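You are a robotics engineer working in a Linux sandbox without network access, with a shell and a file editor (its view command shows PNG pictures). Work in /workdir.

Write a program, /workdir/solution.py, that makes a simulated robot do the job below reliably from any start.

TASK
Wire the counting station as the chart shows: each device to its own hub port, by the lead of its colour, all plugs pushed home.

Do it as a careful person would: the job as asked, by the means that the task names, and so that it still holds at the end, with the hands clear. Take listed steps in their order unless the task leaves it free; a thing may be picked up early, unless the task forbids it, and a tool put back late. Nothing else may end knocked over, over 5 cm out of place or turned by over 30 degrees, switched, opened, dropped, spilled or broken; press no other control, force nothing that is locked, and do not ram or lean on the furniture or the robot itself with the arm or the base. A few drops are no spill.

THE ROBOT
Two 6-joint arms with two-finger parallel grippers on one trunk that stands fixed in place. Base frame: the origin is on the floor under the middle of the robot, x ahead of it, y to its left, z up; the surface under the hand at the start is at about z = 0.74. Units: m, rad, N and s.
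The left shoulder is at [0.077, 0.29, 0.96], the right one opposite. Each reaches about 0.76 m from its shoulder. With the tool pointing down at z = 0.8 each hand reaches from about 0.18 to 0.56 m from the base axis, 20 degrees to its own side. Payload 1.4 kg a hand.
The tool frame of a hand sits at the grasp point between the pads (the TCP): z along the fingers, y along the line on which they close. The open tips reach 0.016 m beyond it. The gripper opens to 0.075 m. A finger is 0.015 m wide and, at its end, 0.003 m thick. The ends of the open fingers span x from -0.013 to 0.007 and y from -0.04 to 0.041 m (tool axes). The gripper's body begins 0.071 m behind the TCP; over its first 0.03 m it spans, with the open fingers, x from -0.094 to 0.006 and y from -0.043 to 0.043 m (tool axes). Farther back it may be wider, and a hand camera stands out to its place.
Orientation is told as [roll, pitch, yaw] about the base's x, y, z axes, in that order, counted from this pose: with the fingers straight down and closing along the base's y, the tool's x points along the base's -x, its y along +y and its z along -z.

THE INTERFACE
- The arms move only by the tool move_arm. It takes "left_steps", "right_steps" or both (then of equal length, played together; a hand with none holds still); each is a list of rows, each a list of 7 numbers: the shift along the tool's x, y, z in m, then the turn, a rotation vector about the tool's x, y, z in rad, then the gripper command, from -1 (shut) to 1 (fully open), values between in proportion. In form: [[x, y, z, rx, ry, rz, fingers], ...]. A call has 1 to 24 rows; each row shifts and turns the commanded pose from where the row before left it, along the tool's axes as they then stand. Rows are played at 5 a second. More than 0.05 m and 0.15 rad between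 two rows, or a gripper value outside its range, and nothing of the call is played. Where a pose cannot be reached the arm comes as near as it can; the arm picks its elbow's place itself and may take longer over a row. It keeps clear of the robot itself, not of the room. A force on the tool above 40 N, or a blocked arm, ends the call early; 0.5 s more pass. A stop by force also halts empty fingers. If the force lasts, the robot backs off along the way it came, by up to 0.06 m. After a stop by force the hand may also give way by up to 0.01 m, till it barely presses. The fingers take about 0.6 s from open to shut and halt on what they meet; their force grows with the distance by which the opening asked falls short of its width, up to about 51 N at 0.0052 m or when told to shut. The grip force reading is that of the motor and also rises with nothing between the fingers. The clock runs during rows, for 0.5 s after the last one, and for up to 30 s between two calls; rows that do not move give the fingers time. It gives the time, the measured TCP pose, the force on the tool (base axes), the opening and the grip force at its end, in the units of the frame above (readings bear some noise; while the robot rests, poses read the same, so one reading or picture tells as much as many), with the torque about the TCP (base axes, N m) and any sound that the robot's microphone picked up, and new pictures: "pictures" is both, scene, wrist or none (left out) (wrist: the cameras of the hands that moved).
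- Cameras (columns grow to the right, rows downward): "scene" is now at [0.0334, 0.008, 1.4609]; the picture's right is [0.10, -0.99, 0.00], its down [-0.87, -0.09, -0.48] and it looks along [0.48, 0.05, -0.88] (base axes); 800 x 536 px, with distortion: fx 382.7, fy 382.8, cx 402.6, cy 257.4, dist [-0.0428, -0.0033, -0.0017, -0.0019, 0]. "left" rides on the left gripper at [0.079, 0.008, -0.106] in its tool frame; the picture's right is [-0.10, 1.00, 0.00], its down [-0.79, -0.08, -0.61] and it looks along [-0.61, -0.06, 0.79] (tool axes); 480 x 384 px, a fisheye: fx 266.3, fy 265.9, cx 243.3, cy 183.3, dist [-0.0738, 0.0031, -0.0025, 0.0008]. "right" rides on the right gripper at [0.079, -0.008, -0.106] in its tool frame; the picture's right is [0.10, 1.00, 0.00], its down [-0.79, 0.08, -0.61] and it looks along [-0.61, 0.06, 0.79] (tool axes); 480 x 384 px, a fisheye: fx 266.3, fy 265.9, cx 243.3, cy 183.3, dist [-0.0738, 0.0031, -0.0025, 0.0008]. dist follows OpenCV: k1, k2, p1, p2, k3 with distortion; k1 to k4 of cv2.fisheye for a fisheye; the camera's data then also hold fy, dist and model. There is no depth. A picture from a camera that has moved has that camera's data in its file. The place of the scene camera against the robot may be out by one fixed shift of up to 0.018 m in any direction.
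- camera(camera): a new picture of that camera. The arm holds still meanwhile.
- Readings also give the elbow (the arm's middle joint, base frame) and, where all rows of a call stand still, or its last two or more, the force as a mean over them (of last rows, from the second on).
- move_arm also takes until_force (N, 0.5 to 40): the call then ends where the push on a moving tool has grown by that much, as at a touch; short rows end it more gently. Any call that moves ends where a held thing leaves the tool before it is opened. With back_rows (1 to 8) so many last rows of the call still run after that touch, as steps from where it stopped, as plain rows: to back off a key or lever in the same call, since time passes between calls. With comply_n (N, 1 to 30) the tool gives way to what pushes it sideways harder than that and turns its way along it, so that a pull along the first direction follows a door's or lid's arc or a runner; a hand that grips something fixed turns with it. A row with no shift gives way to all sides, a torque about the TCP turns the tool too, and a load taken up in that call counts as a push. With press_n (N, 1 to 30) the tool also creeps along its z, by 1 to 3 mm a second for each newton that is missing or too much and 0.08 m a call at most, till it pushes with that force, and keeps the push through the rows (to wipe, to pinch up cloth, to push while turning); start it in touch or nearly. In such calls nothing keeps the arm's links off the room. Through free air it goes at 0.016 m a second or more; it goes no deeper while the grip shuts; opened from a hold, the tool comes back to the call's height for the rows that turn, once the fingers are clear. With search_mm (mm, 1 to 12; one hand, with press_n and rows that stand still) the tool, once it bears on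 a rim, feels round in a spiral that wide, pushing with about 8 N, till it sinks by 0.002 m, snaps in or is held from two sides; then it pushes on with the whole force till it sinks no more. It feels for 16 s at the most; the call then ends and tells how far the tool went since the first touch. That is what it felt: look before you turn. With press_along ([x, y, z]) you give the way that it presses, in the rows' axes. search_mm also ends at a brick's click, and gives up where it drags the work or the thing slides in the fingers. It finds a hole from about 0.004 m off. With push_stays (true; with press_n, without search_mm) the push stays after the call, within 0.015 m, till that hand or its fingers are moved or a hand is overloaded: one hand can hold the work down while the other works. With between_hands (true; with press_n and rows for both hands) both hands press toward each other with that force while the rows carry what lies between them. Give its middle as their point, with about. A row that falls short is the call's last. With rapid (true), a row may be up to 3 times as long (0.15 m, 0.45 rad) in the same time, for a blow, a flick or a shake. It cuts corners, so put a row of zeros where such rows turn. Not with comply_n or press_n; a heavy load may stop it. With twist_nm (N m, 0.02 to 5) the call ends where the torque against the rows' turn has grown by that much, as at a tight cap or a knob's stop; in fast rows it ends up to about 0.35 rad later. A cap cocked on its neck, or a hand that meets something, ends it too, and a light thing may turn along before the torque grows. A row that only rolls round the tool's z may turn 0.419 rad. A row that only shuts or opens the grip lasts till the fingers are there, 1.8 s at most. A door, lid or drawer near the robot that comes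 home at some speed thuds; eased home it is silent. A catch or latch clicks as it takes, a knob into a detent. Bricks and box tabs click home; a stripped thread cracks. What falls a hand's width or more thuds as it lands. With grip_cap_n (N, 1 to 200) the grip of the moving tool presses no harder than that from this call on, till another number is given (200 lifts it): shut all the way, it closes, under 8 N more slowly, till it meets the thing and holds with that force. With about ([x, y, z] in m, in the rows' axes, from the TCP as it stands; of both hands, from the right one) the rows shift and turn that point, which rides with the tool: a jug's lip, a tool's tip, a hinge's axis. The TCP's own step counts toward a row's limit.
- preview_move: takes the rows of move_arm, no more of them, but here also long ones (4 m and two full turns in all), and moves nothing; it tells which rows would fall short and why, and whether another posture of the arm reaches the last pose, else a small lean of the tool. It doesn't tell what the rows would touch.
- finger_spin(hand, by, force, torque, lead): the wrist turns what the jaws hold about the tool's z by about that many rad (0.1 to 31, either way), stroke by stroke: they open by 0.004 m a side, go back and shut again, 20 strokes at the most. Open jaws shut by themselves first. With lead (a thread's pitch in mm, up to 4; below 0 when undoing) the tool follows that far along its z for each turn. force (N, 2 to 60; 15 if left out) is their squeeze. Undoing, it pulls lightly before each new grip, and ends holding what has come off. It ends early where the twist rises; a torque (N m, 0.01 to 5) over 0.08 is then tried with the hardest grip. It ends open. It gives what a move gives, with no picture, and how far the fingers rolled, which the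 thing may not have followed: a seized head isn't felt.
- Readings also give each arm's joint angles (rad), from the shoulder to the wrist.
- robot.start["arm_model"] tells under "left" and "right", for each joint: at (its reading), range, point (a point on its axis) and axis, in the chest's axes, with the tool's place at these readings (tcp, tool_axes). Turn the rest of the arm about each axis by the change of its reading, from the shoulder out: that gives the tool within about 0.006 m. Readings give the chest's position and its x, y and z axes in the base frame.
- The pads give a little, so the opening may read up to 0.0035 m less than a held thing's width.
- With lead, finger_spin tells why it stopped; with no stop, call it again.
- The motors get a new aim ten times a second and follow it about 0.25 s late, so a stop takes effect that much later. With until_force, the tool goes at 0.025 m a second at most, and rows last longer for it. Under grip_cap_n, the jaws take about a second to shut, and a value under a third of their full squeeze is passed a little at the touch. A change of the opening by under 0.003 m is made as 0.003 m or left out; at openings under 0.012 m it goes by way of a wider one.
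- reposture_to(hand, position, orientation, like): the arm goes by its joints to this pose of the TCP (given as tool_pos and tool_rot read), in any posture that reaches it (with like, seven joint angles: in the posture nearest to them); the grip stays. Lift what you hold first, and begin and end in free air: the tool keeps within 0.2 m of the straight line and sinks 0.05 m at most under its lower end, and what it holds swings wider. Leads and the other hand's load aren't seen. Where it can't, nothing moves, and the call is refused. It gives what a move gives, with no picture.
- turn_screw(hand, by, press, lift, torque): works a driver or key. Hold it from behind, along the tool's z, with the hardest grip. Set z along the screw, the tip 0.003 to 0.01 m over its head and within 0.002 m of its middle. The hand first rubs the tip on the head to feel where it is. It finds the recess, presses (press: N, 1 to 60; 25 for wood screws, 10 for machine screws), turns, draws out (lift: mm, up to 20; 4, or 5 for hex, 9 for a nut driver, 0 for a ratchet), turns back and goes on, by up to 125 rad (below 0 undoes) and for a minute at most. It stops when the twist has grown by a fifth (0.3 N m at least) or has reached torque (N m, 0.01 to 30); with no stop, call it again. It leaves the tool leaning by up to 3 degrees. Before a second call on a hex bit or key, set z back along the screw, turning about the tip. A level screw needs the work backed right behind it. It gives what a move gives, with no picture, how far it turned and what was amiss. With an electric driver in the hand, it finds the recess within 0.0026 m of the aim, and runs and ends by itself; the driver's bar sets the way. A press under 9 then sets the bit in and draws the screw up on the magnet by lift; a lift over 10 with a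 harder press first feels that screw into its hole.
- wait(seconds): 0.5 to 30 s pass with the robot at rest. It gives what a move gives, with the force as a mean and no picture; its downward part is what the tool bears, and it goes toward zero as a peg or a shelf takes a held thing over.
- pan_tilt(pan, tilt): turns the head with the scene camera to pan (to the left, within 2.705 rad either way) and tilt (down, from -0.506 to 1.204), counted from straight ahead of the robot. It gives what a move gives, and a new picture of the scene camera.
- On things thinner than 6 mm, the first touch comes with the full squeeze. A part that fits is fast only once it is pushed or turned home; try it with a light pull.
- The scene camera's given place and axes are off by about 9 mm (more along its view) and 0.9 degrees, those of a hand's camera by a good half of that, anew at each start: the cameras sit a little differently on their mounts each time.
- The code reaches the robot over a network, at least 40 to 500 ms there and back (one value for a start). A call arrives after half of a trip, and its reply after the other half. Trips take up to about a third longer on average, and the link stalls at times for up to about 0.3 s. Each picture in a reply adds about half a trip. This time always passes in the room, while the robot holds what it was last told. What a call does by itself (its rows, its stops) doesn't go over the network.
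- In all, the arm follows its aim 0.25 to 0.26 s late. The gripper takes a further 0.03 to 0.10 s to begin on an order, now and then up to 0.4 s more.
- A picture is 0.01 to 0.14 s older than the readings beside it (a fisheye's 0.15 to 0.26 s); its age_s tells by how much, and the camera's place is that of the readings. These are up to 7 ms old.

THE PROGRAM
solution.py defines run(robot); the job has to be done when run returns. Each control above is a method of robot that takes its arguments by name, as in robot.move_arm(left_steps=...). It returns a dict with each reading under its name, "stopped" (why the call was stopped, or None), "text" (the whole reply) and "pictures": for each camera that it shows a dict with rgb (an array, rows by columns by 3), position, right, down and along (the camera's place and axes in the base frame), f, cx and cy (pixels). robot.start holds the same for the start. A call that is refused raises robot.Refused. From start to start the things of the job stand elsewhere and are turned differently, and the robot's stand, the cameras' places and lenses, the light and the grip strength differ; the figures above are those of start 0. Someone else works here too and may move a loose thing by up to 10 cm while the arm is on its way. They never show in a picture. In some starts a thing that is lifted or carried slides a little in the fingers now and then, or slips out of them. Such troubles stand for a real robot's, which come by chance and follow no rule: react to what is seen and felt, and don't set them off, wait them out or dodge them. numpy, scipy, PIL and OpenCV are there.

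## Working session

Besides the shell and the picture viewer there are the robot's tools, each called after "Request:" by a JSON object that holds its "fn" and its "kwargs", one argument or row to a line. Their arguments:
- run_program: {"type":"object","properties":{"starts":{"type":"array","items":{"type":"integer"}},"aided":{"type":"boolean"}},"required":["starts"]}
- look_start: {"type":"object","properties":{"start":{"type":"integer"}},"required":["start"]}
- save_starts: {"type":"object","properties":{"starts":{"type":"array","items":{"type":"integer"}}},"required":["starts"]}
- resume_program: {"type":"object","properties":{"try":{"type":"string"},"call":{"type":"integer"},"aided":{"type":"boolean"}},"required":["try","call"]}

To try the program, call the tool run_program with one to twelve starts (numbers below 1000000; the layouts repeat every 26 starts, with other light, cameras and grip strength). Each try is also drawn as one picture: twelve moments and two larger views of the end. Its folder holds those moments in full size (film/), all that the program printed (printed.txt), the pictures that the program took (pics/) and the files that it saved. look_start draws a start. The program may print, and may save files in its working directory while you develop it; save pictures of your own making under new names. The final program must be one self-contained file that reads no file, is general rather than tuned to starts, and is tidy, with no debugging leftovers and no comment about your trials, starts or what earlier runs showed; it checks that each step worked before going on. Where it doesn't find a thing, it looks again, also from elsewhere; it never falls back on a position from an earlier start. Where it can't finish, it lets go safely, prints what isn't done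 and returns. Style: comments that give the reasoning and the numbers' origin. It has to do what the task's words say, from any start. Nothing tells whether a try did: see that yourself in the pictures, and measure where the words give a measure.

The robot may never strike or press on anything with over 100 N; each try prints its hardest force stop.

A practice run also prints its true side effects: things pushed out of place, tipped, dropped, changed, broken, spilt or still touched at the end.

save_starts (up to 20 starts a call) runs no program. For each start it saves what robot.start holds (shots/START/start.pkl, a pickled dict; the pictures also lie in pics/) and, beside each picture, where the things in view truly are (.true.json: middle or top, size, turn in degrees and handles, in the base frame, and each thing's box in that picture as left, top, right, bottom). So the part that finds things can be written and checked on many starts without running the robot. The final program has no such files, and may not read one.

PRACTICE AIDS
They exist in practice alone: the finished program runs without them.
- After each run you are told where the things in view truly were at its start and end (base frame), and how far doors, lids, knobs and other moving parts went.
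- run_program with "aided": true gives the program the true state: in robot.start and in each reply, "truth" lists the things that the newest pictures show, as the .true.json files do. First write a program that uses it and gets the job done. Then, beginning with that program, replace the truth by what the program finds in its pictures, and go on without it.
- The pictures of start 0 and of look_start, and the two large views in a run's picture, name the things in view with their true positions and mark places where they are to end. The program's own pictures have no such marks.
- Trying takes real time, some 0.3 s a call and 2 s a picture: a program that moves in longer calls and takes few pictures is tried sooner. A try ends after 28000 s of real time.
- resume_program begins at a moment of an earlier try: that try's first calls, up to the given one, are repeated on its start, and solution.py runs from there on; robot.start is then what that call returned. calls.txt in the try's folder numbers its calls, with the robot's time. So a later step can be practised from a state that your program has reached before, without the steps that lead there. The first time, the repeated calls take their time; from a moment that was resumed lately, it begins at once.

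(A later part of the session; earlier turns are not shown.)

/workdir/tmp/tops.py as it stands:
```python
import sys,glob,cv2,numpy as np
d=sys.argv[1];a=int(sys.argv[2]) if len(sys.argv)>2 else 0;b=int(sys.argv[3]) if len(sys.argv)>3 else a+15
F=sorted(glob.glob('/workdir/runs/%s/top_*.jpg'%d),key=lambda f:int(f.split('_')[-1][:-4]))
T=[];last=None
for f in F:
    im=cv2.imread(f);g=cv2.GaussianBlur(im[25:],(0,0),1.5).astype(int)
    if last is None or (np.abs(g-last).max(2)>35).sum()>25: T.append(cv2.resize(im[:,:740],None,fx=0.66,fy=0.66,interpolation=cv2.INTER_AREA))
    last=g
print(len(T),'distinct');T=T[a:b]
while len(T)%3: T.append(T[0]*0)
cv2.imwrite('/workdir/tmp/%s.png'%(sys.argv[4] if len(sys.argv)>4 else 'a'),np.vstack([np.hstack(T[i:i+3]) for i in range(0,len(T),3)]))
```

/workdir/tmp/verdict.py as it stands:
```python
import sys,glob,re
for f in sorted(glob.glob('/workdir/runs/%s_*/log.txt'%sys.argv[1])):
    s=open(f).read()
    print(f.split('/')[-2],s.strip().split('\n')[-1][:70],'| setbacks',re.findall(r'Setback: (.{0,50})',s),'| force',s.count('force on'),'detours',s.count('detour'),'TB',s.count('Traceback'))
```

Request:
{"fn": "run_program", "kwargs": {
  "starts": [77777,124,5022,126,127,128,129,130,131,132,133,134]
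}}

```text
start 77777: the program ran to its end; ended at 944 s after 411 calls; force stops 0; side effects: none; picture: runs/050_start77777/film.png
truly, at the start (base frame, m): green lead middle [0.447, 0.378, 0.742]; green flat plug middle [0.335, 0.29, 0.745], turned 93.0 degrees; green barrel plug middle [0.333, 0.338, 0.745], turned 93.0 degrees; blue lead middle [0.425, -0.231, 0.742]; blue flat plug middle [0.376, -0.151, 0.745], turned 20.0 degrees; blue jack plug middle [0.42, -0.133, 0.745], turned 20.0 degrees; red lead middle [0.385, 0.212, 0.742]; red flat plug middle [0.361, 0.123, 0.745], turned 150.0 degrees; red square plug middle [0.319, 0.146, 0.746], turned 150.0 degrees; yellow lead middle [0.532, -0.375, 0.742]; yellow flat plug middle [0.408, -0.41, 0.745], turned 104.0 degrees; yellow slim plug middle [0.397, -0.363, 0.744], turned 104.0 degrees; blank block middle [0.378, -0.591, 0.75], turned -13.0 degrees; figure five block middle [0.436, -0.591, 0.752], turned -84.0 degrees; letter f block middle [0.376, -0.649, 0.752], turned -78.0 degrees; letter r block middle [0.439, -0.644, 0.752], turned -76.0 degrees
truly, at the end (base frame, m): green lead middle [0.355, 0.181, 0.757]; green flat plug middle [0.446, 0.032, 0.775], turned -90.0 degrees; green barrel plug middle [0.446, 0.325, 0.775], turned -90.0 degrees; blue lead middle [0.371, 0.133, 0.76]; blue flat plug middle [0.446, 0.076, 0.776], turned -90.0 degrees; blue jack plug middle [0.448, 0.19, 0.776], turned -90.0 degrees; red lead middle [0.361, -0.105, 0.759]; red flat plug middle [0.446, -0.056, 0.775], turned -90.0 degrees; red square plug middle [0.448, -0.155, 0.776], turned -90.0 degrees; yellow lead middle [0.335, -0.142, 0.756]; yellow flat plug middle [0.446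, -0.012, 0.776], turned -90.0 degrees; yellow slim plug middle [0.445, -0.28, 0.776], turned -90.0 degrees; blank block middle [0.378, -0.591, 0.75], turned -13.0 degrees; letter f block middle [0.376, -0.649, 0.752], turned -78.0 degrees; figure five block middle [0.436, -0.591, 0.752], turned -84.0 degrees; letter r block middle [0.439, -0.644, 0.752], turned -76.0 degrees

start 124: the program ran to its end; ended at 963 s after 412 calls; force stops 0; side effects: none; picture: runs/050_start124/film.png
truly, at the start (base frame, m): green lead middle [0.482, 0.441, 0.742]; green flat plug middle [0.344, 0.421, 0.745], turned 88.0 degrees; green barrel plug middle [0.345, 0.469, 0.745], turned 88.0 degrees; blue lead middle [0.313, -0.155, 0.742]; blue flat plug middle [0.337, -0.063, 0.745], turned -29.0 degrees; blue jack plug middle [0.38, -0.084, 0.745], turned -29.0 degrees; red lead middle [0.37, 0.108, 0.742]; red flat plug middle [0.383, 0.017, 0.745], turned 172.0 degrees; red square plug middle [0.335, 0.022, 0.746], turned 172.0 degrees; yellow lead middle [0.52, -0.4, 0.742]; yellow flat plug middle [0.414, -0.473, 0.745], turned 122.0 degrees; yellow slim plug middle [0.389, -0.432, 0.744], turned 122.0 degrees
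truly, at the end (base frame, m): green lead middle [0.353, 0.179, 0.757]; green flat plug middle [0.446, 0.032, 0.776], turned -90.0 degrees; green barrel plug middle [0.446, 0.325, 0.775], turned -90.0 degrees; blue lead middle [0.37, 0.134, 0.76]; blue flat plug middle [0.446, 0.076, 0.775], turned -90.0 degrees; blue jack plug middle [0.448, 0.19, 0.776], turned -90.0 degrees; red lead middle [0.361, -0.105, 0.76]; red flat plug middle [0.446, -0.056, 0.776], turned -90.0 degrees; red square plug middle [0.448, -0.155, 0.776], turned -90.0 degrees; yellow lead middle [0.335, -0.142, 0.756]; yellow flat plug middle [0.446, -0.012, 0.776], turned -90.0 degrees; yellow slim plug middle [0.445, -0.28, 0.776], turned -90.0 degrees; blank block middle [0.378, -0.591, 0.75], turned -13.0 degrees; letter f block middle [0.376, -0.649, 0.752], turned -78.0 degrees; figure five block middle [0.436, -0.591, 0.752], turned -84.0 degrees; letter r block middle [0.439, -0.644, 0.752], turned -76.0 degrees

start 5022: the program ran to its end; ended at 775 s after 408 calls; force stops 0; side effects: none; picture: runs/050_start5022/film.png
truly, at the start (base frame, m): green lead middle [0.548, 0.398, 0.742]; green flat plug middle [0.405, 0.407, 0.745], turned 59.0 degrees; green barrel plug middle [0.429, 0.449, 0.745], turned 59.0 degrees; blue lead middle [0.424, -0.251, 0.742]; blue flat plug middle [0.376, -0.169, 0.745], turned 16.0 degrees; blue jack plug middle [0.421, -0.153, 0.745], turned 16.0 degrees; red lead middle [0.318, 0.162, 0.742]; red flat plug middle [0.349, 0.075, 0.745], turned -176.0 degrees; red square plug middle [0.301, 0.069, 0.746], turned -176.0 degrees; yellow lead middle [0.445, -0.327, 0.745]; yellow flat plug middle [0.374, -0.299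, 0.745], turned 128.0 degrees; yellow slim plug middle [0.346, -0.261, 0.744], turned 128.0 degrees
truly, at the end (base frame, m): green lead middle [0.355, 0.181, 0.758]; green flat plug middle [0.446, 0.032, 0.776], turned -90.0 degrees; green barrel plug middle [0.446, 0.325, 0.776], turned -90.0 degrees; blue lead middle [0.371, 0.134, 0.76]; blue flat plug middle [0.446, 0.076, 0.776], turned -90.0 degrees; blue jack plug middle [0.448, 0.19, 0.776], turned -90.0 degrees; red lead middle [0.361, -0.105, 0.759]; red flat plug middle [0.446, -0.056, 0.775], turned -90.0 degrees; red square plug middle [0.448, -0.155, 0.776], turned -90.0 degrees; yellow lead middle [0.412, -0.09, 0.776]; yellow flat plug middle [0.446, -0.012, 0.775], turned -90.0 degrees; yellow slim plug middle [0.444, -0.277, 0.776], turned -99.0 degrees; blank block middle [0.378, -0.591, 0.75], turned -13.0 degrees; letter f block middle [0.376, -0.649, 0.752], turned -78.0 degrees; figure five block middle [0.436, -0.591, 0.752], turned -84.0 degrees; letter r block middle [0.439, -0.644, 0.752], turned -76.0 degrees

start 126: the program ran to its end; ended at 683 s after 365 calls; force stops 0; side effects: none; picture: runs/050_start126/film.png
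truly, at the start (base frame, m): green lead middle [0.627, 0.523, 0.742]; green flat plug middle [0.508, 0.449, 0.745], turned 112.0 degrees; green barrel plug middle [0.49, 0.494, 0.745], turned 112.0 degrees; blue lead middle [0.367, -0.113, 0.742]; blue flat plug middle [0.322, -0.029, 0.745], turned 14.0 degrees; blue jack plug middle [0.368, -0.015, 0.745], turned 14.0 degrees; red lead middle [0.326, 0.181, 0.742]; red flat plug middle [0.359, 0.095, 0.745], turned -174.0 degrees; red square plug middle [0.311, 0.088, 0.746], turned -174.0 degrees; yellow lead middle [0.427, -0.329, 0.742]; yellow flat plug middle [0.317, -0.302, 0.745], turned 95.0 degrees; yellow slim plug middle [0.314, -0.254, 0.744], turned 95.0 degrees
truly, at the end (base frame, m): green lead middle [0.353, 0.179, 0.757]; green flat plug middle [0.446, 0.032, 0.776], turned -90.0 degrees; green barrel plug middle [0.446, 0.325, 0.775], turned -90.0 degrees; blue lead middle [0.37, 0.134, 0.76]; blue flat plug middle [0.446, 0.076, 0.776], turned -90.0 degrees; blue jack plug middle [0.448, 0.19, 0.776], turned -90.0 degrees; red lead middle [0.361, -0.105, 0.761]; red flat plug middle [0.446, -0.056, 0.776], turned -90.0 degrees; red square plug middle [0.448, -0.155, 0.776], turned -90.0 degrees; yellow lead middle [0.339, -0.135, 0.756]; yellow flat plug middle [0.446, -0.012, 0.775], turned -90.0 degrees; yellow slim plug middle [0.445, -0.28, 0.776], turned -90.0 degrees; blank block middle [0.378, -0.591, 0.75], turned -13.0 degrees; letter f block middle [0.376, -0.649, 0.752], turned -78.0 degrees; figure five block middle [0.436, -0.591, 0.752], turned -84.0 degrees; letter r block middle [0.439, -0.644, 0.752], turned -76.0 degrees

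start 127: the program ran to its end; ended at 1542 s after 641 calls; force stops 0; side effects: none; picture: runs/050_start127/film.png
truly, at the start (base frame, m): green lead middle [0.529, 0.42, 0.742]; green flat plug middle [0.419, 0.338, 0.745], turned 85.0 degrees; green barrel plug middle [0.423, 0.386, 0.745], turned 85.0 degrees; blue lead middle [0.397, -0.09, 0.742]; blue flat plug middle [0.366, 0.0, 0.745], turned 5.0 degrees; blue jack plug middle [0.414, 0.007, 0.745], turned 5.0 degrees; red lead middle [0.391, 0.185, 0.742]; red flat plug middle [0.417, 0.097, 0.745], turned -179.0 degrees; red square plug middle [0.369, 0.094, 0.746], turned -179.0 degrees; yellow lead middle [0.601, -0.395, 0.742]; yellow flat plug middle [0.472, -0.428, 0.745], turned 94.0 degrees; yellow slim plug middle [0.47, -0.38, 0.744], turned 94.0 degrees; wiring chart middle [0.696, 0.086, 0.873], turned -101.0 degrees
truly, at the end (base frame, m): green lead middle [0.336, 0.147, 0.751]; green flat plug middle [0.446, 0.032, 0.776], turned -90.0 degrees; green barrel plug middle [0.368, 0.357, 0.748], turned -169.0 degrees; blue lead middle [0.37, 0.134, 0.76]; blue flat plug middle [0.446, 0.076, 0.776], turned -90.0 degrees; blue jack plug middle [0.448, 0.19, 0.776], turned -90.0 degrees; red lead middle [0.361, -0.106, 0.761]; red flat plug middle [0.446, -0.056, 0.775], turned -90.0 degrees; red square plug middle [0.448, -0.155, 0.776], turned -90.0 degrees; yellow lead middle [0.335, -0.146, 0.756]; yellow flat plug middle [0.446, -0.012, 0.775], turned -90.0 degrees; yellow slim plug middle [0.445, -0.28, 0.776], turned -90.0 degrees; blank block middle [0.378, -0.591, 0.75], turned -13.0 degrees; letter f block middle [0.376, -0.649, 0.752], turned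 -78.0 degrees; figure five block middle [0.436, -0.591, 0.752], turned -84.0 degrees; wiring chart middle [0.696, 0.086, 0.873], turned -101.0 degrees

start 128: the program ran to its end; ended at 713 s after 381 calls; force stops 0; side effects: none; picture: runs/050_start128/film.png
truly, at the start (base frame, m): green lead middle [0.47, 0.499, 0.742]; green flat plug middle [0.339, 0.45, 0.745], turned 101.0 degrees; green barrel plug middle [0.33, 0.497, 0.745], turned 101.0 degrees; blue lead middle [0.341, -0.109, 0.742]; blue flat plug middle [0.298, -0.024, 0.745], turned 13.0 degrees; blue jack plug middle [0.345, -0.011, 0.745], turned 13.0 degrees; red lead middle [0.424, 0.178, 0.742]; red flat plug middle [0.416, 0.086, 0.745], turned 157.0 degrees; red square plug middle [0.371, 0.102, 0.746], turned 157.0 degrees; yellow lead middle [0.54, -0.467, 0.742]; yellow flat plug middle [0.408, -0.483, 0.745], turned 87.0 degrees; yellow slim plug middle [0.412, -0.436, 0.744], turned 87.0 degrees
truly, at the end (base frame, m): green lead middle [0.353, 0.179, 0.758]; green flat plug middle [0.446, 0.032, 0.776], turned -90.0 degrees; green barrel plug middle [0.446, 0.325, 0.776], turned -90.0 degrees; blue lead middle [0.37, 0.134, 0.76]; blue flat plug middle [0.446, 0.076, 0.776], turned -90.0 degrees; blue jack plug middle [0.448, 0.19, 0.776], turned -90.0 degrees; red lead middle [0.361, -0.108, 0.761]; red flat plug middle [0.446, -0.056, 0.776], turned -90.0 degrees; red square plug middle [0.448, -0.155, 0.776], turned -90.0 degrees; yellow lead middle [0.335, -0.146, 0.756]; yellow flat plug middle [0.446, -0.012, 0.776], turned -90.0 degrees; yellow slim plug middle [0.445, -0.28, 0.776], turned -90.0 degrees; blank block middle [0.378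, -0.591, 0.75], turned -13.0 degrees; letter f block middle [0.376, -0.649, 0.752], turned -78.0 degrees; figure five block middle [0.436, -0.591, 0.752], turned -84.0 degrees; letter r block middle [0.439, -0.644, 0.752], turned -76.0 degrees

start 129: the program ran to its end; ended at 664 s after 343 calls; force stops 0; side effects: none; picture: runs/050_start129/film.png
truly, at the start (base frame, m): green lead middle [0.453, 0.39, 0.742]; green flat plug middle [0.319, 0.34, 0.745], turned 80.0 degrees; green barrel plug middle [0.328, 0.388, 0.745], turned 80.0 degrees; blue lead middle [0.383, -0.239, 0.742]; blue flat plug middle [0.335, -0.157, 0.745], turned 16.0 degrees; blue jack plug middle [0.38, -0.141, 0.745], turned 16.0 degrees; red lead middle [0.388, 0.069, 0.742]; red flat plug middle [0.389, -0.023, 0.745], turned 165.0 degrees; red square plug middle [0.342, -0.012, 0.746], turned 165.0 degrees; yellow lead middle [0.463, -0.346, 0.744]; yellow flat plug middle [0.349, -0.34, 0.745], turned 104.0 degrees; yellow slim plug middle [0.338, -0.293, 0.744], turned 104.0 degrees
truly, at the end (base frame, m): green lead middle [0.355, 0.181, 0.758]; green flat plug middle [0.446, 0.032, 0.776], turned -90.0 degrees; green barrel plug middle [0.446, 0.325, 0.775], turned -90.0 degrees; blue lead middle [0.37, 0.134, 0.76]; blue flat plug middle [0.446, 0.076, 0.776], turned -90.0 degrees; blue jack plug middle [0.448, 0.19, 0.776], turned -90.0 degrees; red lead middle [0.361, -0.106, 0.759]; red flat plug middle [0.446, -0.056, 0.775], turned -90.0 degrees; red square plug middle [0.448, -0.155, 0.775], turned -89.0 degrees; yellow lead middle [0.34, -0.134, 0.757]; yellow flat plug middle [0.446, -0.012, 0.775], turned -90.0 degrees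; yellow slim plug middle [0.445, -0.28, 0.776], turned -90.0 degrees; blank block middle [0.378, -0.591, 0.75], turned -13.0 degrees; letter f block middle [0.376, -0.649, 0.752], turned -78.0 degrees; figure five block middle [0.436, -0.591, 0.752], turned -84.0 degrees; letter r block middle [0.439, -0.644, 0.752], turned -76.0 degrees

start 130: the program ran to its end; ended at 834 s after 362 calls; force stops 0; side effects: none; picture: runs/050_start130/film.png
truly, at the start (base frame, m): green lead middle [0.471, 0.413, 0.744]; green flat plug middle [0.395, 0.313, 0.745], turned 71.0 degrees; green barrel plug middle [0.41, 0.359, 0.745], turned 71.0 degrees; blue lead middle [0.368, -0.11, 0.742]; blue flat plug middle [0.345, -0.018, 0.745], turned 0.0 degrees; blue jack plug middle [0.393, -0.015, 0.745], turned 0.0 degrees; red lead middle [0.401, 0.227, 0.742]; red flat plug middle [0.394, 0.135, 0.745], turned 160.0 degrees; red square plug middle [0.348, 0.15, 0.746], turned 160.0 degrees; yellow lead middle [0.468, -0.372, 0.742]; yellow flat plug middle [0.335, -0.363, 0.745], turned 76.0 degrees; yellow slim plug middle [0.348, -0.317, 0.744], turned 76.0 degrees
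truly, at the end (base frame, m): green lead middle [0.411, 0.157, 0.759]; green flat plug middle [0.446, 0.032, 0.775], turned -90.0 degrees; green barrel plug middle [0.446, 0.325, 0.775], turned -90.0 degrees; blue lead middle [0.374, 0.127, 0.759]; blue flat plug middle [0.446, 0.076, 0.776], turned -90.0 degrees; blue jack plug middle [0.448, 0.19, 0.776], turned -90.0 degrees; red lead middle [0.361, -0.105, 0.76]; red flat plug middle [0.446, -0.056, 0.776], turned -90.0 degrees; red square plug middle [0.448, -0.155, 0.776], turned -90.0 degrees; yellow lead middle [0.335, -0.146, 0.756]; yellow flat plug middle [0.446, -0.012, 0.776], turned -90.0 degrees; yellow slim plug middle [0.445, -0.28, 0.776], turned -90.0 degrees; blank block middle [0.378, -0.591, 0.75], turned -13.0 degrees; letter f block middle [0.376, -0.649, 0.752], turned -78.0 degrees; figure five block middle [0.436, -0.591, 0.752], turned -84.0 degrees; letter r block middle [0.439, -0.644, 0.752], turned -76.0 degrees

start 131: the program ran to its end; ended at 722 s after 380 calls; force stops 0; side effects: none; picture: runs/050_start131/film.png
truly, at the start (base frame, m): green lead middle [0.523, 0.374, 0.742]; green flat plug middle [0.384, 0.393, 0.745], turned 72.0 degrees; green barrel plug middle [0.399, 0.439, 0.745], turned 72.0 degrees; blue lead middle [0.329, -0.183, 0.742]; blue flat plug middle [0.299, -0.093, 0.745], turned 4.0 degrees; blue jack plug middle [0.346, -0.087, 0.745], turned 4.0 degrees; red lead middle [0.375, 0.154, 0.742]; red flat plug middle [0.342, 0.068, 0.745], turned 144.0 degrees; red square plug middle [0.302, 0.094, 0.746], turned 144.0 degrees; yellow lead middle [0.5, -0.469, 0.742]; yellow flat plug middle [0.37, -0.5, 0.745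], turned 93.0 degrees; yellow slim plug middle [0.369, -0.452, 0.744], turned 93.0 degrees
truly, at the end (base frame, m): green lead middle [0.352, 0.129, 0.757]; green flat plug middle [0.446, -0.018, 0.776], turned -90.0 degrees; green barrel plug middle [0.446, 0.275, 0.775], turned -90.0 degrees; blue lead middle [0.37, 0.084, 0.759]; blue flat plug middle [0.446, 0.026, 0.776], turned -90.0 degrees; blue jack plug middle [0.448, 0.14, 0.776], turned -90.0 degrees; red lead middle [0.361, -0.156, 0.759]; red flat plug middle [0.446, -0.106, 0.775], turned -90.0 degrees; red square plug middle [0.448, -0.205, 0.776], turned -90.0 degrees; yellow lead middle [0.335, -0.196, 0.756]; yellow flat plug middle [0.446, -0.062, 0.775], turned -90.0 degrees; yellow slim plug middle [0.445, -0.33, 0.776], turned -90.0 degrees; blank block middle [0.378, -0.641, 0.75], turned -13.0 degrees; figure five block middle [0.436, -0.641, 0.752], turned -84.0 degrees; letter f block middle [0.376, -0.699, 0.752], turned -78.0 degrees; letter r block middle [0.439, -0.694, 0.752], turned -76.0 degrees

start 132: the program ran to its end; ended at 952 s after 418 calls; force stops 0; side effects: none; picture: runs/050_start132/film.png
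truly, at the start (base frame, m): green lead middle [0.492, 0.402, 0.742]; green flat plug middle [0.383, 0.317, 0.745], turned 80.0 degrees; green barrel plug middle [0.391, 0.364, 0.745], turned 80.0 degrees; blue lead middle [0.373, -0.084, 0.742]; blue flat plug middle [0.307, -0.016, 0.745], turned 29.0 degrees; blue jack plug middle [0.348, 0.01, 0.745], turned 29.0 degrees; red lead middle [0.379, 0.167, 0.742]; red flat plug middle [0.349, 0.081, 0.745], turned 145.0 degrees; red square plug middle [0.308, 0.107, 0.746], turned 145.0 degrees; yellow lead middle [0.463, -0.378, 0.742]; yellow flat plug middle [0.354, -0.44, 0.745], turned 123.0 degrees; yellow slim plug middle [0.329, -0.399, 0.744], turned 123.0 degrees; wiring chart middle [0.71, 0.078, 0.873], turned -107.0 degrees
truly, at the end (base frame, m): green lead middle [0.361, 0.175, 0.76]; green flat plug middle [0.446, 0.032, 0.776], turned -90.0 degrees; green barrel plug middle [0.446, 0.325, 0.775], turned -90.0 degrees; blue lead middle [0.37, 0.134, 0.759]; blue flat plug middle [0.446, 0.076, 0.776], turned -90.0 degrees; blue jack plug middle [0.448, 0.19, 0.776], turned -90.0 degrees; red lead middle [0.361, -0.106, 0.761]; red flat plug middle [0.446, -0.056, 0.776], turned -90.0 degrees; red square plug middle [0.448, -0.155, 0.776], turned -90.0 degrees; yellow lead middle [0.335, -0.139, 0.757]; yellow flat plug middle [0.446, -0.012, 0.776], turned -90.0 degrees; yellow slim plug middle [0.445, -0.28, 0.776], turned -91.0 degrees; blank block middle [0.378, -0.591, 0.75], turned -13.0 degrees; letter f block middle [0.376, -0.649, 0.752], turned -78.0 degrees; figure five block middle [0.436, -0.591, 0.752], turned -84.0 degrees; figure seven block middle [0.374, -0.707, 0.752],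 turned -87.0 degrees

start 133: the program ran to its end; ended at 699 s after 366 calls; force stops 0; side effects: none; picture: runs/050_start133/film.png
truly, at the start (base frame, m): green lead middle [0.515, 0.461, 0.742]; green flat plug middle [0.387, 0.405, 0.745], turned 104.0 degrees; green barrel plug middle [0.376, 0.452, 0.745], turned 104.0 degrees; blue lead middle [0.372, -0.198, 0.742]; blue flat plug middle [0.365, -0.103, 0.745], turned -10.0 degrees; blue jack plug middle [0.413, -0.11, 0.745], turned -10.0 degrees; red lead middle [0.398, 0.213, 0.742]; red flat plug middle [0.415, 0.123, 0.745], turned 176.0 degrees; red square plug middle [0.367, 0.125, 0.746], turned 176.0 degrees; yellow lead middle [0.55, -0.385, 0.742]; yellow flat plug middle [0.436, -0.454, 0.745], turned 111.0 degrees; yellow slim plug middle [0.42, -0.409, 0.744], turned 111.0 degrees
truly, at the end (base frame, m): green lead middle [0.353, 0.179, 0.757]; green flat plug middle [0.446, 0.032, 0.776], turned -90.0 degrees; green barrel plug middle [0.446, 0.325, 0.776], turned -90.0 degrees; blue lead middle [0.37, 0.134, 0.76]; blue flat plug middle [0.446, 0.076, 0.776], turned -90.0 degrees; blue jack plug middle [0.448, 0.19, 0.776], turned -90.0 degrees; red lead middle [0.361, -0.106, 0.759]; red flat plug middle [0.446, -0.056, 0.775], turned -90.0 degrees; red square plug middle [0.448, -0.155, 0.775], turned -90.0 degrees; yellow lead middle [0.335, -0.146, 0.756]; yellow flat plug middle [0.446, -0.012, 0.775], turned -90.0 degrees; yellow slim plug middle [0.445, -0.28, 0.776], turned -90.0 degrees; blank block middle [0.378, -0.591, 0.75], turned -13.0 degrees; letter f block middle [0.376, -0.649, 0.752], turned -78.0 degrees; figure five block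 middle [0.436, -0.591, 0.752], turned -84.0 degrees; letter r block middle [0.439, -0.644, 0.752], turned -76.0 degrees

start 134: the program ran to its end; ended at 820 s after 416 calls; force stops 0; side effects: none; picture: runs/050_start134/film.png
truly, at the start (base frame, m): green lead middle [0.548, 0.398, 0.742]; green flat plug middle [0.405, 0.407, 0.745], turned 59.0 degrees; green barrel plug middle [0.429, 0.449, 0.745], turned 59.0 degrees; blue lead middle [0.424, -0.251, 0.742]; blue flat plug middle [0.376, -0.169, 0.745], turned 16.0 degrees; blue jack plug middle [0.421, -0.153, 0.745], turned 16.0 degrees; red lead middle [0.318, 0.162, 0.742]; red flat plug middle [0.349, 0.075, 0.745], turned -176.0 degrees; red square plug middle [0.301, 0.069, 0.746], turned -176.0 degrees; yellow lead middle [0.445, -0.327, 0.745]; yellow flat plug middle [0.374, -0.299, 0.745], turned 128.0 degrees; yellow slim plug middle [0.346, -0.261, 0.744], turned 128.0 degrees
truly, at the end (base frame, m): green lead middle [0.355, 0.18, 0.758]; green flat plug middle [0.446, 0.032, 0.776], turned -90.0 degrees; green barrel plug middle [0.446, 0.325, 0.776], turned -90.0 degrees; blue lead middle [0.371, 0.134, 0.76]; blue flat plug middle [0.446, 0.076, 0.776], turned -90.0 degrees; blue jack plug middle [0.448, 0.19, 0.776], turned -90.0 degrees; red lead middle [0.36, -0.104, 0.761]; red flat plug middle [0.446, -0.056, 0.776], turned -90.0 degrees; red square plug middle [0.448, -0.155, 0.776], turned -90.0 degrees; yellow lead middle [0.409, -0.095, 0.776]; yellow flat plug middle [0.446, -0.012, 0.775], turned -90.0 degrees; yellow slim plug middle [0.445, -0.279, 0.776], turned -92.0 degrees; blank block middle [0.378, -0.591, 0.75], turned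 -13.0 degrees; letter f block middle [0.376, -0.649, 0.752], turned -78.0 degrees; figure five block middle [0.436, -0.591, 0.752], turned -84.0 degrees; letter r block middle [0.439, -0.644, 0.752], turned -76.0 degrees
```

```bash
cd /workdir; python3 tmp/verdict.py 050 | cut -c1-400; grep -n "green" runs/050_start127/log.txt | head -3; awk '$1>=255 || /Setback/' runs/050_start127/log.txt | cut -c1-170 | grep -v "takefit" | head -190; python3 tmp/tops.py 050_start127
```

```text
050_start124  412   963 END home [0, 1, 2, 3, 4, 5, 6, 7] cpu 57 MB 198 | setbacks ['from close by, the grasp does not suit the lead'] | force 0 detours 0 TB 0
050_start126  365   682 END home [0, 1, 2, 3, 4, 5, 6, 7] cpu 46 MB 198 | setbacks [] | force 0 detours 0 TB 0
050_start127  641  1541 END home [1, 2, 3, 4, 5, 6, 7] cpu 111 MB 206 | setbacks ['the looks at the plug do not agree', "the fingers hold 14.1 mm, which is not the plug's ", 'the looks at the plug do not agree', 'something holds the hand up', 'the plug has tipped in the fingers, which now reac', 'a plug is not in sight', "the fingers hold 14.1 mm, which is not the plug's ", "the fingers hold 14.1 
050_start128  381   712 END home [0, 1, 2, 3, 4, 5, 6, 7] cpu 51 MB 197 | setbacks [] | force 0 detours 0 TB 0
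050_start129  343   664 END home [0, 1, 2, 3, 4, 5, 6, 7] cpu 45 MB 200 | setbacks [] | force 0 detours 0 TB 0
050_start130  362   834 END home [0, 1, 2, 3, 4, 5, 6, 7] cpu 48 MB 194 | setbacks [] | force 0 detours 0 TB 0
050_start131  380   722 END home [0, 1, 2, 3, 4, 5, 6, 7] cpu 53 MB 196 | setbacks [] | force 0 detours 0 TB 0
050_start132  418   952 END home [0, 1, 2, 3, 4, 5, 6, 7] cpu 55 MB 196 | setbacks [] | force 0 detours 0 TB 0
050_start133  366   698 END home [0, 1, 2, 3, 4, 5, 6, 7] cpu 46 MB 203 | setbacks [] | force 0 detours 0 TB 0
050_start134  416   820 END home [0, 1, 2, 3, 4, 5, 6, 7] cpu 58 MB 197 | setbacks [] | force 0 detours 0 TB 0
050_start5022  408   775 END home [0, 1, 2, 3, 4, 5, 6, 7] cpu 55 MB 195 | setbacks [] | force 0 detours 0 TB 0
050_start77777  411   943 END home [0, 1, 2, 3, 4, 5, 6, 7] cpu 53 MB 200 | setbacks [] | force 0 detours 0 TB 0
144: 285   673   sees radi green flat( -41, 330, 177) s476 f0.77 m0.88 green barrel( -35, 378, 174) s353 f0.80 m0.84
145: 286   679   hover green flat( -43, 331, 176) s0 f0.00 m0.90 tilt 1 off [-2.1  0.5 -0.6] marks 188
146: 286   679   hover green barrel( -40, 379, 175) s0 f0.00 m0.92 tilt 1 off [-5.4  0.9 -0. ] marks 188
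 255   601     tip flat [-16.    0.    2.5] rpy [0.1 2.1 0.2] m0.83 end [-18.7  -4.6] p-42.0 F [-0. -1.  1.] marks 183
 257   605     tip flat [-6.3  0.9 -0.5] rpy [-0.   1.1  0.1] m0.77 end [-18.6  -4.3] p-43.0 F [-0. -0. -0.] marks 152
 259   610     tip flat [0.2 2.3 0.7] rpy [-0.4 -0.4  0.5] m0.77 end [-18.7  -4.4] p-42.4 F [-6. -1.  2.] marks 135
 261   615     tip flat [ 0.1 -1.1 -3.4] rpy [-0.6  0.9  0.1] m0.89 end [-18.7  -4.5] p-42.7 F [-6.  1. -1.] marks 138
 263   621     tip flat [0.7 1.7 1.1] rpy [-0.6  0.1  0.6] m0.89 end [-18.8  -4.1] p-42.5 F [-7.  0.  2.] marks 137
 263   621     push flat 12
 265   625     tip flat [0.4 2.  0.9] rpy [-0.2  0.6  0.4] m0.95 end [-18.8  -4.3] p-42.9 F [-4.  0.  0.] marks 139
 267   630     tip flat [0.4 1.8 2.2] rpy [-0.4 -0.2  0.5] m0.81 end [-18.9  -4.9] p-42.5 F [-5.  0.  2.] marks 146
 269   635     tip flat [ 0.2 -1.6 -2.4] rpy [-0.5  0.3  0. ] m0.83 end [-19.   -4.8] p-42.4 F [-6.  0.  0.] marks 140
 271   641     tip flat [0.9 1.8 2.1] rpy [-0.4  0.4  0.5] m0.91 end [-19.   -4.5] p-42.6 F [-7. -1.  0.] marks 139
 273   646     tip flat [ 2.6 -0.3  0. ] rpy [-0.3  0.6  0.1] m0.91 end [-18.9  -4.3] p-43.3 F [-6. -1. -0.] marks 140
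 273   646     push flat 12
 275   650     tip flat [ 4.2 -0.7 -0.3] rpy [-0.3  0.3 -0.1] m0.83 end [-18.9  -4.4] p-43.4 F [-3. -0. -2.] marks 141
 275   650     push flat 19
 276   656    ! move_arm None snap []
 282   668   inspect 4 x -0.6 m0.70 marks 318
 285   673 SURVEY home [1, 2, 4, 5, 6, 7]
 285   673   sees radi green flat( -41, 330, 177) s476 f0.77 m0.88 green barrel( -35, 378, 174) s353 f0.80 m0.84
 286   679   hover green flat( -43, 331, 176) s0 f0.00 m0.90 tilt 1 off [-2.1  0.5 -0.6] marks 188
 286   679   hover green barrel( -40, 379, 175) s0 f0.00 m0.92 tilt 1 off [-5.4  0.9 -0. ] marks 188
 286   679   pair green pair( -42, 353, 175) s0 f0.00 m0.90 w 62.3 gap 34.6 True
 290   692   took left pitch (-0.6, True, 0) green pair( -42, 353, 175) s0 f0.00 m0.82 w 27.4 held [10.6  0.   6. ] [-179.8   34.5   -0. ] end in plug [-10.3  -0.   -5.1]
 290   692   carry left pair [-91.  342.6  29. ] [  0.  -34.4 105.5] (0.2,)
 296   708   part green flat( -85, 355, -74) s0 f0.00 m0.00 green barrel(-100, 351, -74) s0 f0.00 m0.00 gap 2.0
 307   727 SURVEY home [1, 2, 4, 5, 6, 7]
 307   727   sees radi green flat( -63, 354, -72) s521 f0.83 m0.80 green barrel( -94, 346,  -5) s360 f0.78 m0.87
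 308   727 SURVEY home [1, 2, 4, 5, 6, 7]
 308   727   sees radi green flat( -63, 354, -73) s527 f0.83 m0.83 green barrel( -94, 346,  -5) s344 f0.76 m0.83
 309   736   hover green barrel(-101, 346,   1) s0 f0.00 m0.41 tilt 11 off [-6.5 -0.1  3.2] marks 185
 310   739   sees fish green flat( -64, 352, -71) s452 f0.81 m0.81 green barrel( -95, 345,  -2) s274 f0.84 m0.59
 311   744   hover green barrel(-100, 346,   2) s0 f0.00 m0.43 tilt 9 off [-4.8  1.2  2.6] marks 186
 312   748   sees fish green flat( -64, 352, -72) s459 f0.82 m0.81 green barrel( -96, 345,  -3) s278 f0.85 m0.58
 313   753   hover green barrel(-100, 346,   1) s0 f0.00 m0.44 tilt 10 off [-4.8  1.1  2.9] marks 190
 314   757   sees fish green flat( -64, 352, -72) s456 f0.82 m0.80 green barrel( -96, 345,  -3) s280 f0.84 m0.62
 315   762   hover green barrel(-101, 346,   2) s0 f0.00 m0.45 tilt 9 off [-4.8  1.2  2.7] marks 193
 316   766   sees fish green flat( -64, 352, -72) s462 f0.82 m0.81 green barrel( -96, 345,  -3) s286 f0.87 m0.62
Setback: the looks at the plug do not agree
 317   769   inspect 0 none marks 209
 320   773 SURVEY home [1, 2, 4, 5, 6, 7]
 320   773   sees radi green flat( -63, 354, -73) s526 f0.83 m0.82 green barrel( -94, 346,  -5) s358 f0.78 m0.86
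 321   779   hover green barrel(-102, 347,  -1) s0 f0.00 m0.57 tilt 0 off [-7.3  0.4  5.8] marks 193
 325   787   took left pitch (-0.7, False, 0) green barrel(-102, 346,  -1) s0 f0.00 m0.49 w 14.1 held [-13.8   0.   18.2] [179.9 -35.1 180. ] end in plug [-16.6   0.   -9
Setback: the fingers hold 14.1 mm, which is not the plug's width
 328   794   inspect 0 none marks 211
 331   797 SURVEY home [1, 2, 4, 5, 6, 7]
 331   797   sees radi green flat( -64, 354, -72) s523 f0.81 m0.86 green barrel( -94, 346,  -4) s354 f0.76 m0.89
 332   803   hover green barrel(-101, 346,  -1) s0 f0.00 m0.52 tilt -1 off [-6.7  0.2  5.6] marks 193
 333   807   sees fish green flat( -65, 352, -72) s452 f0.82 m0.76 green barrel( -95, 344,  -3) s278 f0.85 m0.61
 334   812   hover green barrel(-101, 346,   1) s0 f0.00 m0.46 tilt 13 off [-5.6  1.2  3.2] marks 188
 335   816   sees fish green flat( -64, 352, -72) s440 f0.79 m0.78 green barrel( -95, 344,  -2) s280 f0.86 m0.60
 336   821   hover green barrel(-100, 346,   2) s0 f0.00 m0.44 tilt 10 off [-5.2  1.5  2.9] marks 200
 337   824   sees fish green flat( -65, 352, -72) s451 f0.81 m0.79 green barrel( -95, 344,  -2) s279 f0.86 m0.60
 338   829   hover green barrel(-100, 345,   2) s0 f0.00 m0.43 tilt 10 off [-4.8  1.   2.8] marks 189
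 339   833   sees fish green flat( -65, 352, -72) s458 f0.81 m0.83 green barrel( -96, 344,  -3) s282 f0.87 m0.60
Setback: the looks at the plug do not agree
 340   837   inspect 0 none marks 207
 343   841 SURVEY home [1, 2, 4, 5, 6, 7]
 343   841   sees radi green flat( -64, 354, -73) s527 f0.81 m0.88 green barrel( -94, 346,  -5) s351 f0.76 m0.89
 344   847   hover green barrel( -79, 349,  -5) s0 f0.00 m0.69 tilt 25 off [15.3  2.8  8.9] marks 187
Setback: something holds the hand up
 361   874   inspect 0 none marks 211
 364   878 SURVEY home [1, 2, 4, 5, 6, 7]
 364   878   sees radi green flat( -62, 354, -79) s501 f0.76 m0.92 green barrel( -89, 362, -75) s382 f0.86 m0.75
 365   885   hover green flat^-5( -63, 356, -81) s0 f0.00 m0.93 tilt 1 off [-0.9  1.4  0.9] marks 76
 365   885   hover green barrel( -90, 359, -70) s0 f0.00 m0.86 tilt 4 off [-1.  -2.9  1.5] marks 76
 365   885   pair green pair( -75, 358, -76) s0 f0.00 m0.86 w 39.0 gap 10.6 True
 365   885   part green flat^-5( -63, 356, -81) s0 f0.00 m0.93 green barrel( -90, 359, -70) s0 f0.00 m0.86 gap 10.6
 375   902 SURVEY home [1, 2, 4, 5, 6, 7]
 375   902   sees radi green flat( -55, 340, -90) s443 f0.69 m0.93 green barrel( -97, 353, -74) s333 f0.80 m0.64
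 376   908   hover green barrel( -99, 355, -77) s0 f0.00 m0.81 tilt 21 off [-2.2  2.   6.5] marks 107
 381   919   took left pitch (-0.75, False, 0) green barrel( -99, 354, -74) s0 f0.00 m0.77 w 10.4 held [-13.3   0.   17.4] [180.  -29.4 180. ] end in plug [-16.6   0.   -
 381   919   carry left barrel [-47.1 317.2  42.7] [  0.  -29.4   0. ] (0.048, False)
 386   929     tip barrel [-14.8  -0.1  -1.4] rpy [-0.2  3.2 -0.3] m0.84 end [-19.3  -7.1] p-32.7 F [-1. -0. -0.] marks 97
 388   933     tip barrel [-2.4  0.6  1.1] rpy [-0.1 -0.9 -0. ] m0.88 end [-20.5  -6.9] p-31.9 F [ 0.  0. -1.] marks 94
 390   939     tip barrel [-4.1 -0.1  1.3] rpy [0.2 0.7 0.4] m0.82 end [-19.4  -7. ] p-31.9 F [-14.  -0.   3.] marks 95
Setback: the plug has tipped in the fingers, which now reach the device before it is home
 398   959   inspect 0 none marks 216
 401   963 SURVEY home [1, 2, 4, 5, 6, 7]
 401   963   sees radi green flat( -30, 345, -68) s548 f0.85 m0.89 None
 402   968   sees fish green flat( -31, 344, -67) s567 f0.89 m0.90 None
 403   972   sees fish green flat( -30, 345, -68) s542 f0.88 m0.76 None
 404   977   sees fish None None
 407   986   sees fish None None
 408   989   sees fish None None
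 409   992   sees fish None None
Setback: a plug is not in sight
 412   998   inspect 0 none marks 207
 415  1002 SURVEY home [1, 2, 4, 5, 6, 7]
 415  1002   sees radi green flat( -30, 345, -67) s545 f0.84 m0.90 None
 415  1002   detour left pitch 0 rev True lean 1 -> [-73.3 314.4  19.6] [-11.5   0.  117.7]
 416  1010   hover green flat^-6( -29, 346, -67) s0 f0.00 m0.93 tilt 1 off [0.6 0.9 0.5] marks 25
 416  1010   detour left pitch -0.78 rev False lean 1 -> [-77.5 323.7  16.5] [ 16.  -43.6 -73.9]
 418  1020   hover green flat^-6( -31, 348, -68) s0 f0.00 m0.74 tilt -1 off [-1.8  1.6  0.1] marks 84
 423  1031   took left pitch (-0.78, False, 1) green flat^-6( -31, 347, -69) s0 f0.00 m0.59 w 15.5 held [-8.3  0.  27. ] [180.  -46.9 180. ] end in plug [-17.1   0.   -2.
 423  1031   carry left flat [-77.5 323.7  31.5] [ 16.  -43.6 -73.9] (0.048, False)
 431  1045 SURVEY home [1, 2, 4, 5, 6, 7]
 431  1045   sees radi green flat( -60, 310, -73) s518 f0.88 m0.67 green barrel( -36, 322, -26) s413 f0.96 m0.74
 432  1051   hover green flat^-5( -61, 308, -69) s0 f0.00 m0.78 tilt 4 off [-1.  -1.2  0.9] marks 110
 433  1054   hover green flat( -61, 309, -69) s0 f0.00 m0.79 tilt 4 off [-0.   0.9  0.6] marks 97
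 448  1081   took left pitch (-0.75, False, 0) green flat( -59, 307, -72) s0 f0.00 m0.81 w 15.5 held [-7.   0.  26.1] [180.  -44.1 180. ] end in plug [-15.7   0.   -1.1]
 448  1081   carry left flat [-50.2  22.   47.9] [  0.  -44.1   0. ] (0.085, True)
 453  1092     tip flat [-19.    0.2   5.4] rpy [-0.4  0.2 -0.2] m0.69 end [-13.5  -3.6] p-44.4 F [-2. -0.  0.] marks 145
 455  1096     tip flat [-6.  -1.9  3.7] rpy [ 0.2 -1.8 -0.3] m0.75 end [-12.8  -4.7] p-43.0 F [-0.  0.  0.] marks 111
 457  1101     tip flat [ 2.3  0.2 -0.6] rpy [ 0.1  0.1 -0. ] m0.78 end [-12.9  -4.4] p-43.2 F [-6.  1.  2.] marks 104
 457  1101     push flat 12
 459  1105     tip flat [ 3.9  0.4 -0.9] rpy [ 0.1 -0.1  0.2] m0.81 end [-12.9  -4.2] p-43.2 F [-2.  1. -1.] marks 104
 459  1105     push flat 19
 460  1111    ! move_arm None snap []
 466  1123   inspect 3 x -0.2 m0.95 marks 314
 467  1126   inspect 0 none marks 226
 467  1126   inspect 1 x -1.1 m0.94 marks 226
 468  1130   inspect 2 x -0.1 m0.87 marks 310
 468  1130   inspect 3 x -0.2 m0.92 marks 310
 471  1139   inspect 4 x -0.6 m0.67 marks 307
 471  1139   inspect 5 x -0.6 m0.67 marks 307
 472  1142   inspect 6 x 0.1 m0.84 marks 208
 472  1142   inspect 7 x -0.3 m0.92 marks 208
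 475  1146 SURVEY home [1, 2, 3, 4, 5, 6, 7]
 475  1146   sees radi green barrel( -48, 284,  94) s362 f0.84 m0.85
 475  1146   detour left pitch -0.3 rev False lean -1 -> [-75.4 360.3  20.1] [-15.2 -16.6  51.6]
 476  1154   hover green barrel( -50, 279,  92) s0 f0.00 m0.66 tilt -2 off [-1.8 -5.   4.4] marks 67
 481  1163   took left pitch (-0.3, False, -1) green barrel( -49, 281,  92) s0 f0.00 m0.79 w 12.9 held [-14.8   0.   20.3] [-165.3  -20.9 -180. ] end in plug [-20.   -0.8
 481  1163   carry left barrel [-75.4 360.3  35.1] [-15.2 -16.6  51.6] (0.048, False)
 490  1180 SURVEY home [1, 2, 3, 4, 5, 6, 7]
 490  1180   sees radi green barrel( -71, 360,  98) s342 f0.75 m0.90
 491  1186   hover green barrel( -73, 358,  97) s0 f0.00 m0.77 tilt 25 off [-1.8 -2.7  6.7] marks 50
 496  1196   took left pitch (-0.7, False, 0) green barrel( -73, 358,  98) s0 f0.00 m0.56 w 14.1 held [-14.4   0.   14.3] [-180.   -19.1 -180. ] end in plug [-17.8  -0.  
Setback: the fingers hold 14.1 mm, which is not the plug's width
 499  1204   inspect 0 none marks 194
 502  1208 SURVEY home [1, 2, 3, 4, 5, 6, 7]
 502  1208   sees radi green barrel( -74, 360,  97) s341 f0.75 m0.91
 503  1214   hover green barrel( -76, 358,  96) s0 f0.00 m0.76 tilt 26 off [-1.7 -2.5  6.8] marks 50
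 508  1224   took left pitch (-0.7, False, 0) green barrel( -76, 357,  98) s0 f0.00 m0.57 w 14.1 held [-14.    0.   12.6] [-179.7  -12.1 -180. ] end in plug [-17.9  -0.  
Setback: the fingers hold 14.1 mm, which is not the plug's width
 511  1232   inspect 0 none marks 194
 514  1235 SURVEY home [1, 2, 3, 4, 5, 6, 7]
 514  1235   sees radi green barrel( -79, 357, 101) s325 f0.70 m0.92
 515  1241   hover green barrel( -81, 355, 100) s0 f0.00 m0.75 tilt 25 off [-1.9 -1.9  6.3] marks 50
 520  1252   took left pitch (-0.7, False, 0) green barrel( -81, 356, 100) s0 f0.00 m0.48 w 14.1 held [-13.8   0.   14.4] [-180.   -18.1 -180. ] end in plug [-17.4  -0.  
Setback: the fingers hold 14.1 mm, which is not the plug's width
 523  1259   inspect 0 none marks 192
 526  1263 SURVEY home [1, 2, 3, 4, 5, 6, 7]
 526  1263   sees radi green barrel( -83, 357, 103) s355 f0.78 m0.89
 527  1269   hover green barrel( -85, 353, 101) s0 f0.00 m0.73 tilt 25 off [-1.8 -3.3  6.8] marks 50
 532  1279   took left pitch (-0.7, False, 0) green barrel( -84, 354, 101) s0 f0.00 m0.50 w 14.1 held [-13.9   0.   14.2] [179.9 -18.5 180. ] end in plug [-17.4   0.   -7
Setback: the fingers hold 14.1 mm, which is not the plug's width
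 535  1287   inspect 0 none marks 195
 538  1291 SURVEY home [1, 2, 3, 4, 5, 6, 7]
 538  1291   sees radi green barrel( -87, 355, 104) s338 f0.74 m0.89
 539  1297   hover green barrel( -89, 351, 102) s0 f0.00 m0.76 tilt 25 off [-1.5 -4.1  7.1] marks 50
 544  1307   took left pitch (-0.7, False, 0) green barrel( -89, 353, 103) s0 f0.00 m0.54 w 14.1 held [-14.4   0.   15.4] [179.6 -33.1 180. ] end in plug [-15.9   0.1 -11
Setback: the fingers hold 14.1 mm, which is not the plug's width
 547  1315   inspect 0 none marks 194
 550  1319 SURVEY home [1, 2, 3, 4, 5, 6, 7]
 550  1319   sees radi green barrel( -92, 353, 104) s346 f0.75 m0.93
 551  1325   hover green barrel( -93, 350, 102) s0 f0.00 m0.79 tilt 25 off [-1.7 -2.9  6.7] marks 50
 556  1335   took left pitch (-0.7, False, 0) green barrel( -93, 350, 102) s0 f0.00 m0.52 w 14.1 held [-13.5   0.   13.9] [180.  -17.8 180. ] end in plug [-17.    0.   -7
Setback: the fingers hold 14.1 mm, which is not the plug's width
 559  1343   inspect 0 none marks 193
 560  1346   inspect 0 none marks 225
 560  1346   inspect 1 x -0.8 m0.98 marks 225
 561  1349   inspect 2 x -0.1 m0.90 marks 313
 561  1349   inspect 3 x -0.1 m0.94 marks 313
 564  1358   inspect 4 x -0.6 m0.69 marks 298
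 564  1358   inspect 5 x -0.3 m0.70 marks 298
 565  1361   inspect 6 x -0.2 m0.85 marks 214
 565  1361   inspect 7 x -0.1 m0.88 marks 214
 568  1365 SURVEY home [1, 2, 3, 4, 5, 6, 7]
 568  1365   sees radi green barrel( -97, 351, 105) s337 f0.72 m0.92
 568  1365   detour left pitch -0.3 rev False lean 0 -> [-71.4 356.8  17.7] [ -0.  -17.2  65.7]
 569  1372   hover green barrel( -97, 346, 103) s0 f0.00 m0.55 tilt -0 off [-0.8 -4.8  5. ] marks 52
 570  1377   sees fish green barrel( -98, 348, 105) s270 f0.80 m0.62
 570  1377   detour left pitch -0.3 rev False lean 0 -> [-71.5 356.9  17.3] [ -0.1 -17.2  64.8]
 571  1383   hover green barrel( -97, 346, 103) s0 f0.00 m0.59 tilt 1 off [ 0.9 -2.6  5.3] marks 52
 577  1394   took left pitch (-0.3, False, 0) green barrel( -98, 348, 101) s0 f0.00 m0.72 w 14.1 held [-14.5   0.   15.7] [-179.   -43.2 -180. ] end in plug [-14.   -0.2 
 577  1394   carry left barrel [-71.5 356.9  32.3] [ -0.1 -17.2  64.8] (0.048, False)
 585  1407 SURVEY home [1, 2, 3, 4, 5, 6, 7]
 585  1407   sees radi green barrel( -72, 360, 101) s336 f0.73 m0.90
 586  1413   hover green barrel( -74, 358,  96) s0 f0.00 m0.75 tilt 25 off [-2.2 -2.6  6.7] marks 50
 590  1422   took left pitch (-0.7, False, 0) green barrel( -74, 358,  99) s0 f0.00 m0.60 w 13.7 held [-15.    0.   14.4] [-179.9  -17.4 -180. ] end in plug [-18.6  -0.  
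Setback: the fingers hold 13.7 mm, which is not the plug's width
 593  1430   inspect 0 none marks 191
 596  1434 SURVEY home [1, 2, 3, 4, 5, 6, 7]
 596  1434   sees radi green barrel( -75, 359, 100) s351 f0.76 m0.91
 597  1440   hover green barrel( -77, 357,  99) s0 f0.00 m0.74 tilt 22 off [-2.  -2.   5.4] marks 50
 602  1450   took left pitch (-0.7, False, 0) green barrel( -77, 359, 100) s0 f0.00 m0.67 w 13.7 held [-14.2   0.   17.7] [179.8 -38.4 180. ] end in plug [-16.1   0.  -10
Setback: the fingers hold 13.7 mm, which is not the plug's width
 605  1458   inspect 0 none marks 189
 608  1461 SURVEY home [1, 2, 3, 4, 5, 6, 7]
 608  1461   sees radi green barrel( -79, 356, 102) s341 f0.74 m0.92
27 distinct
```

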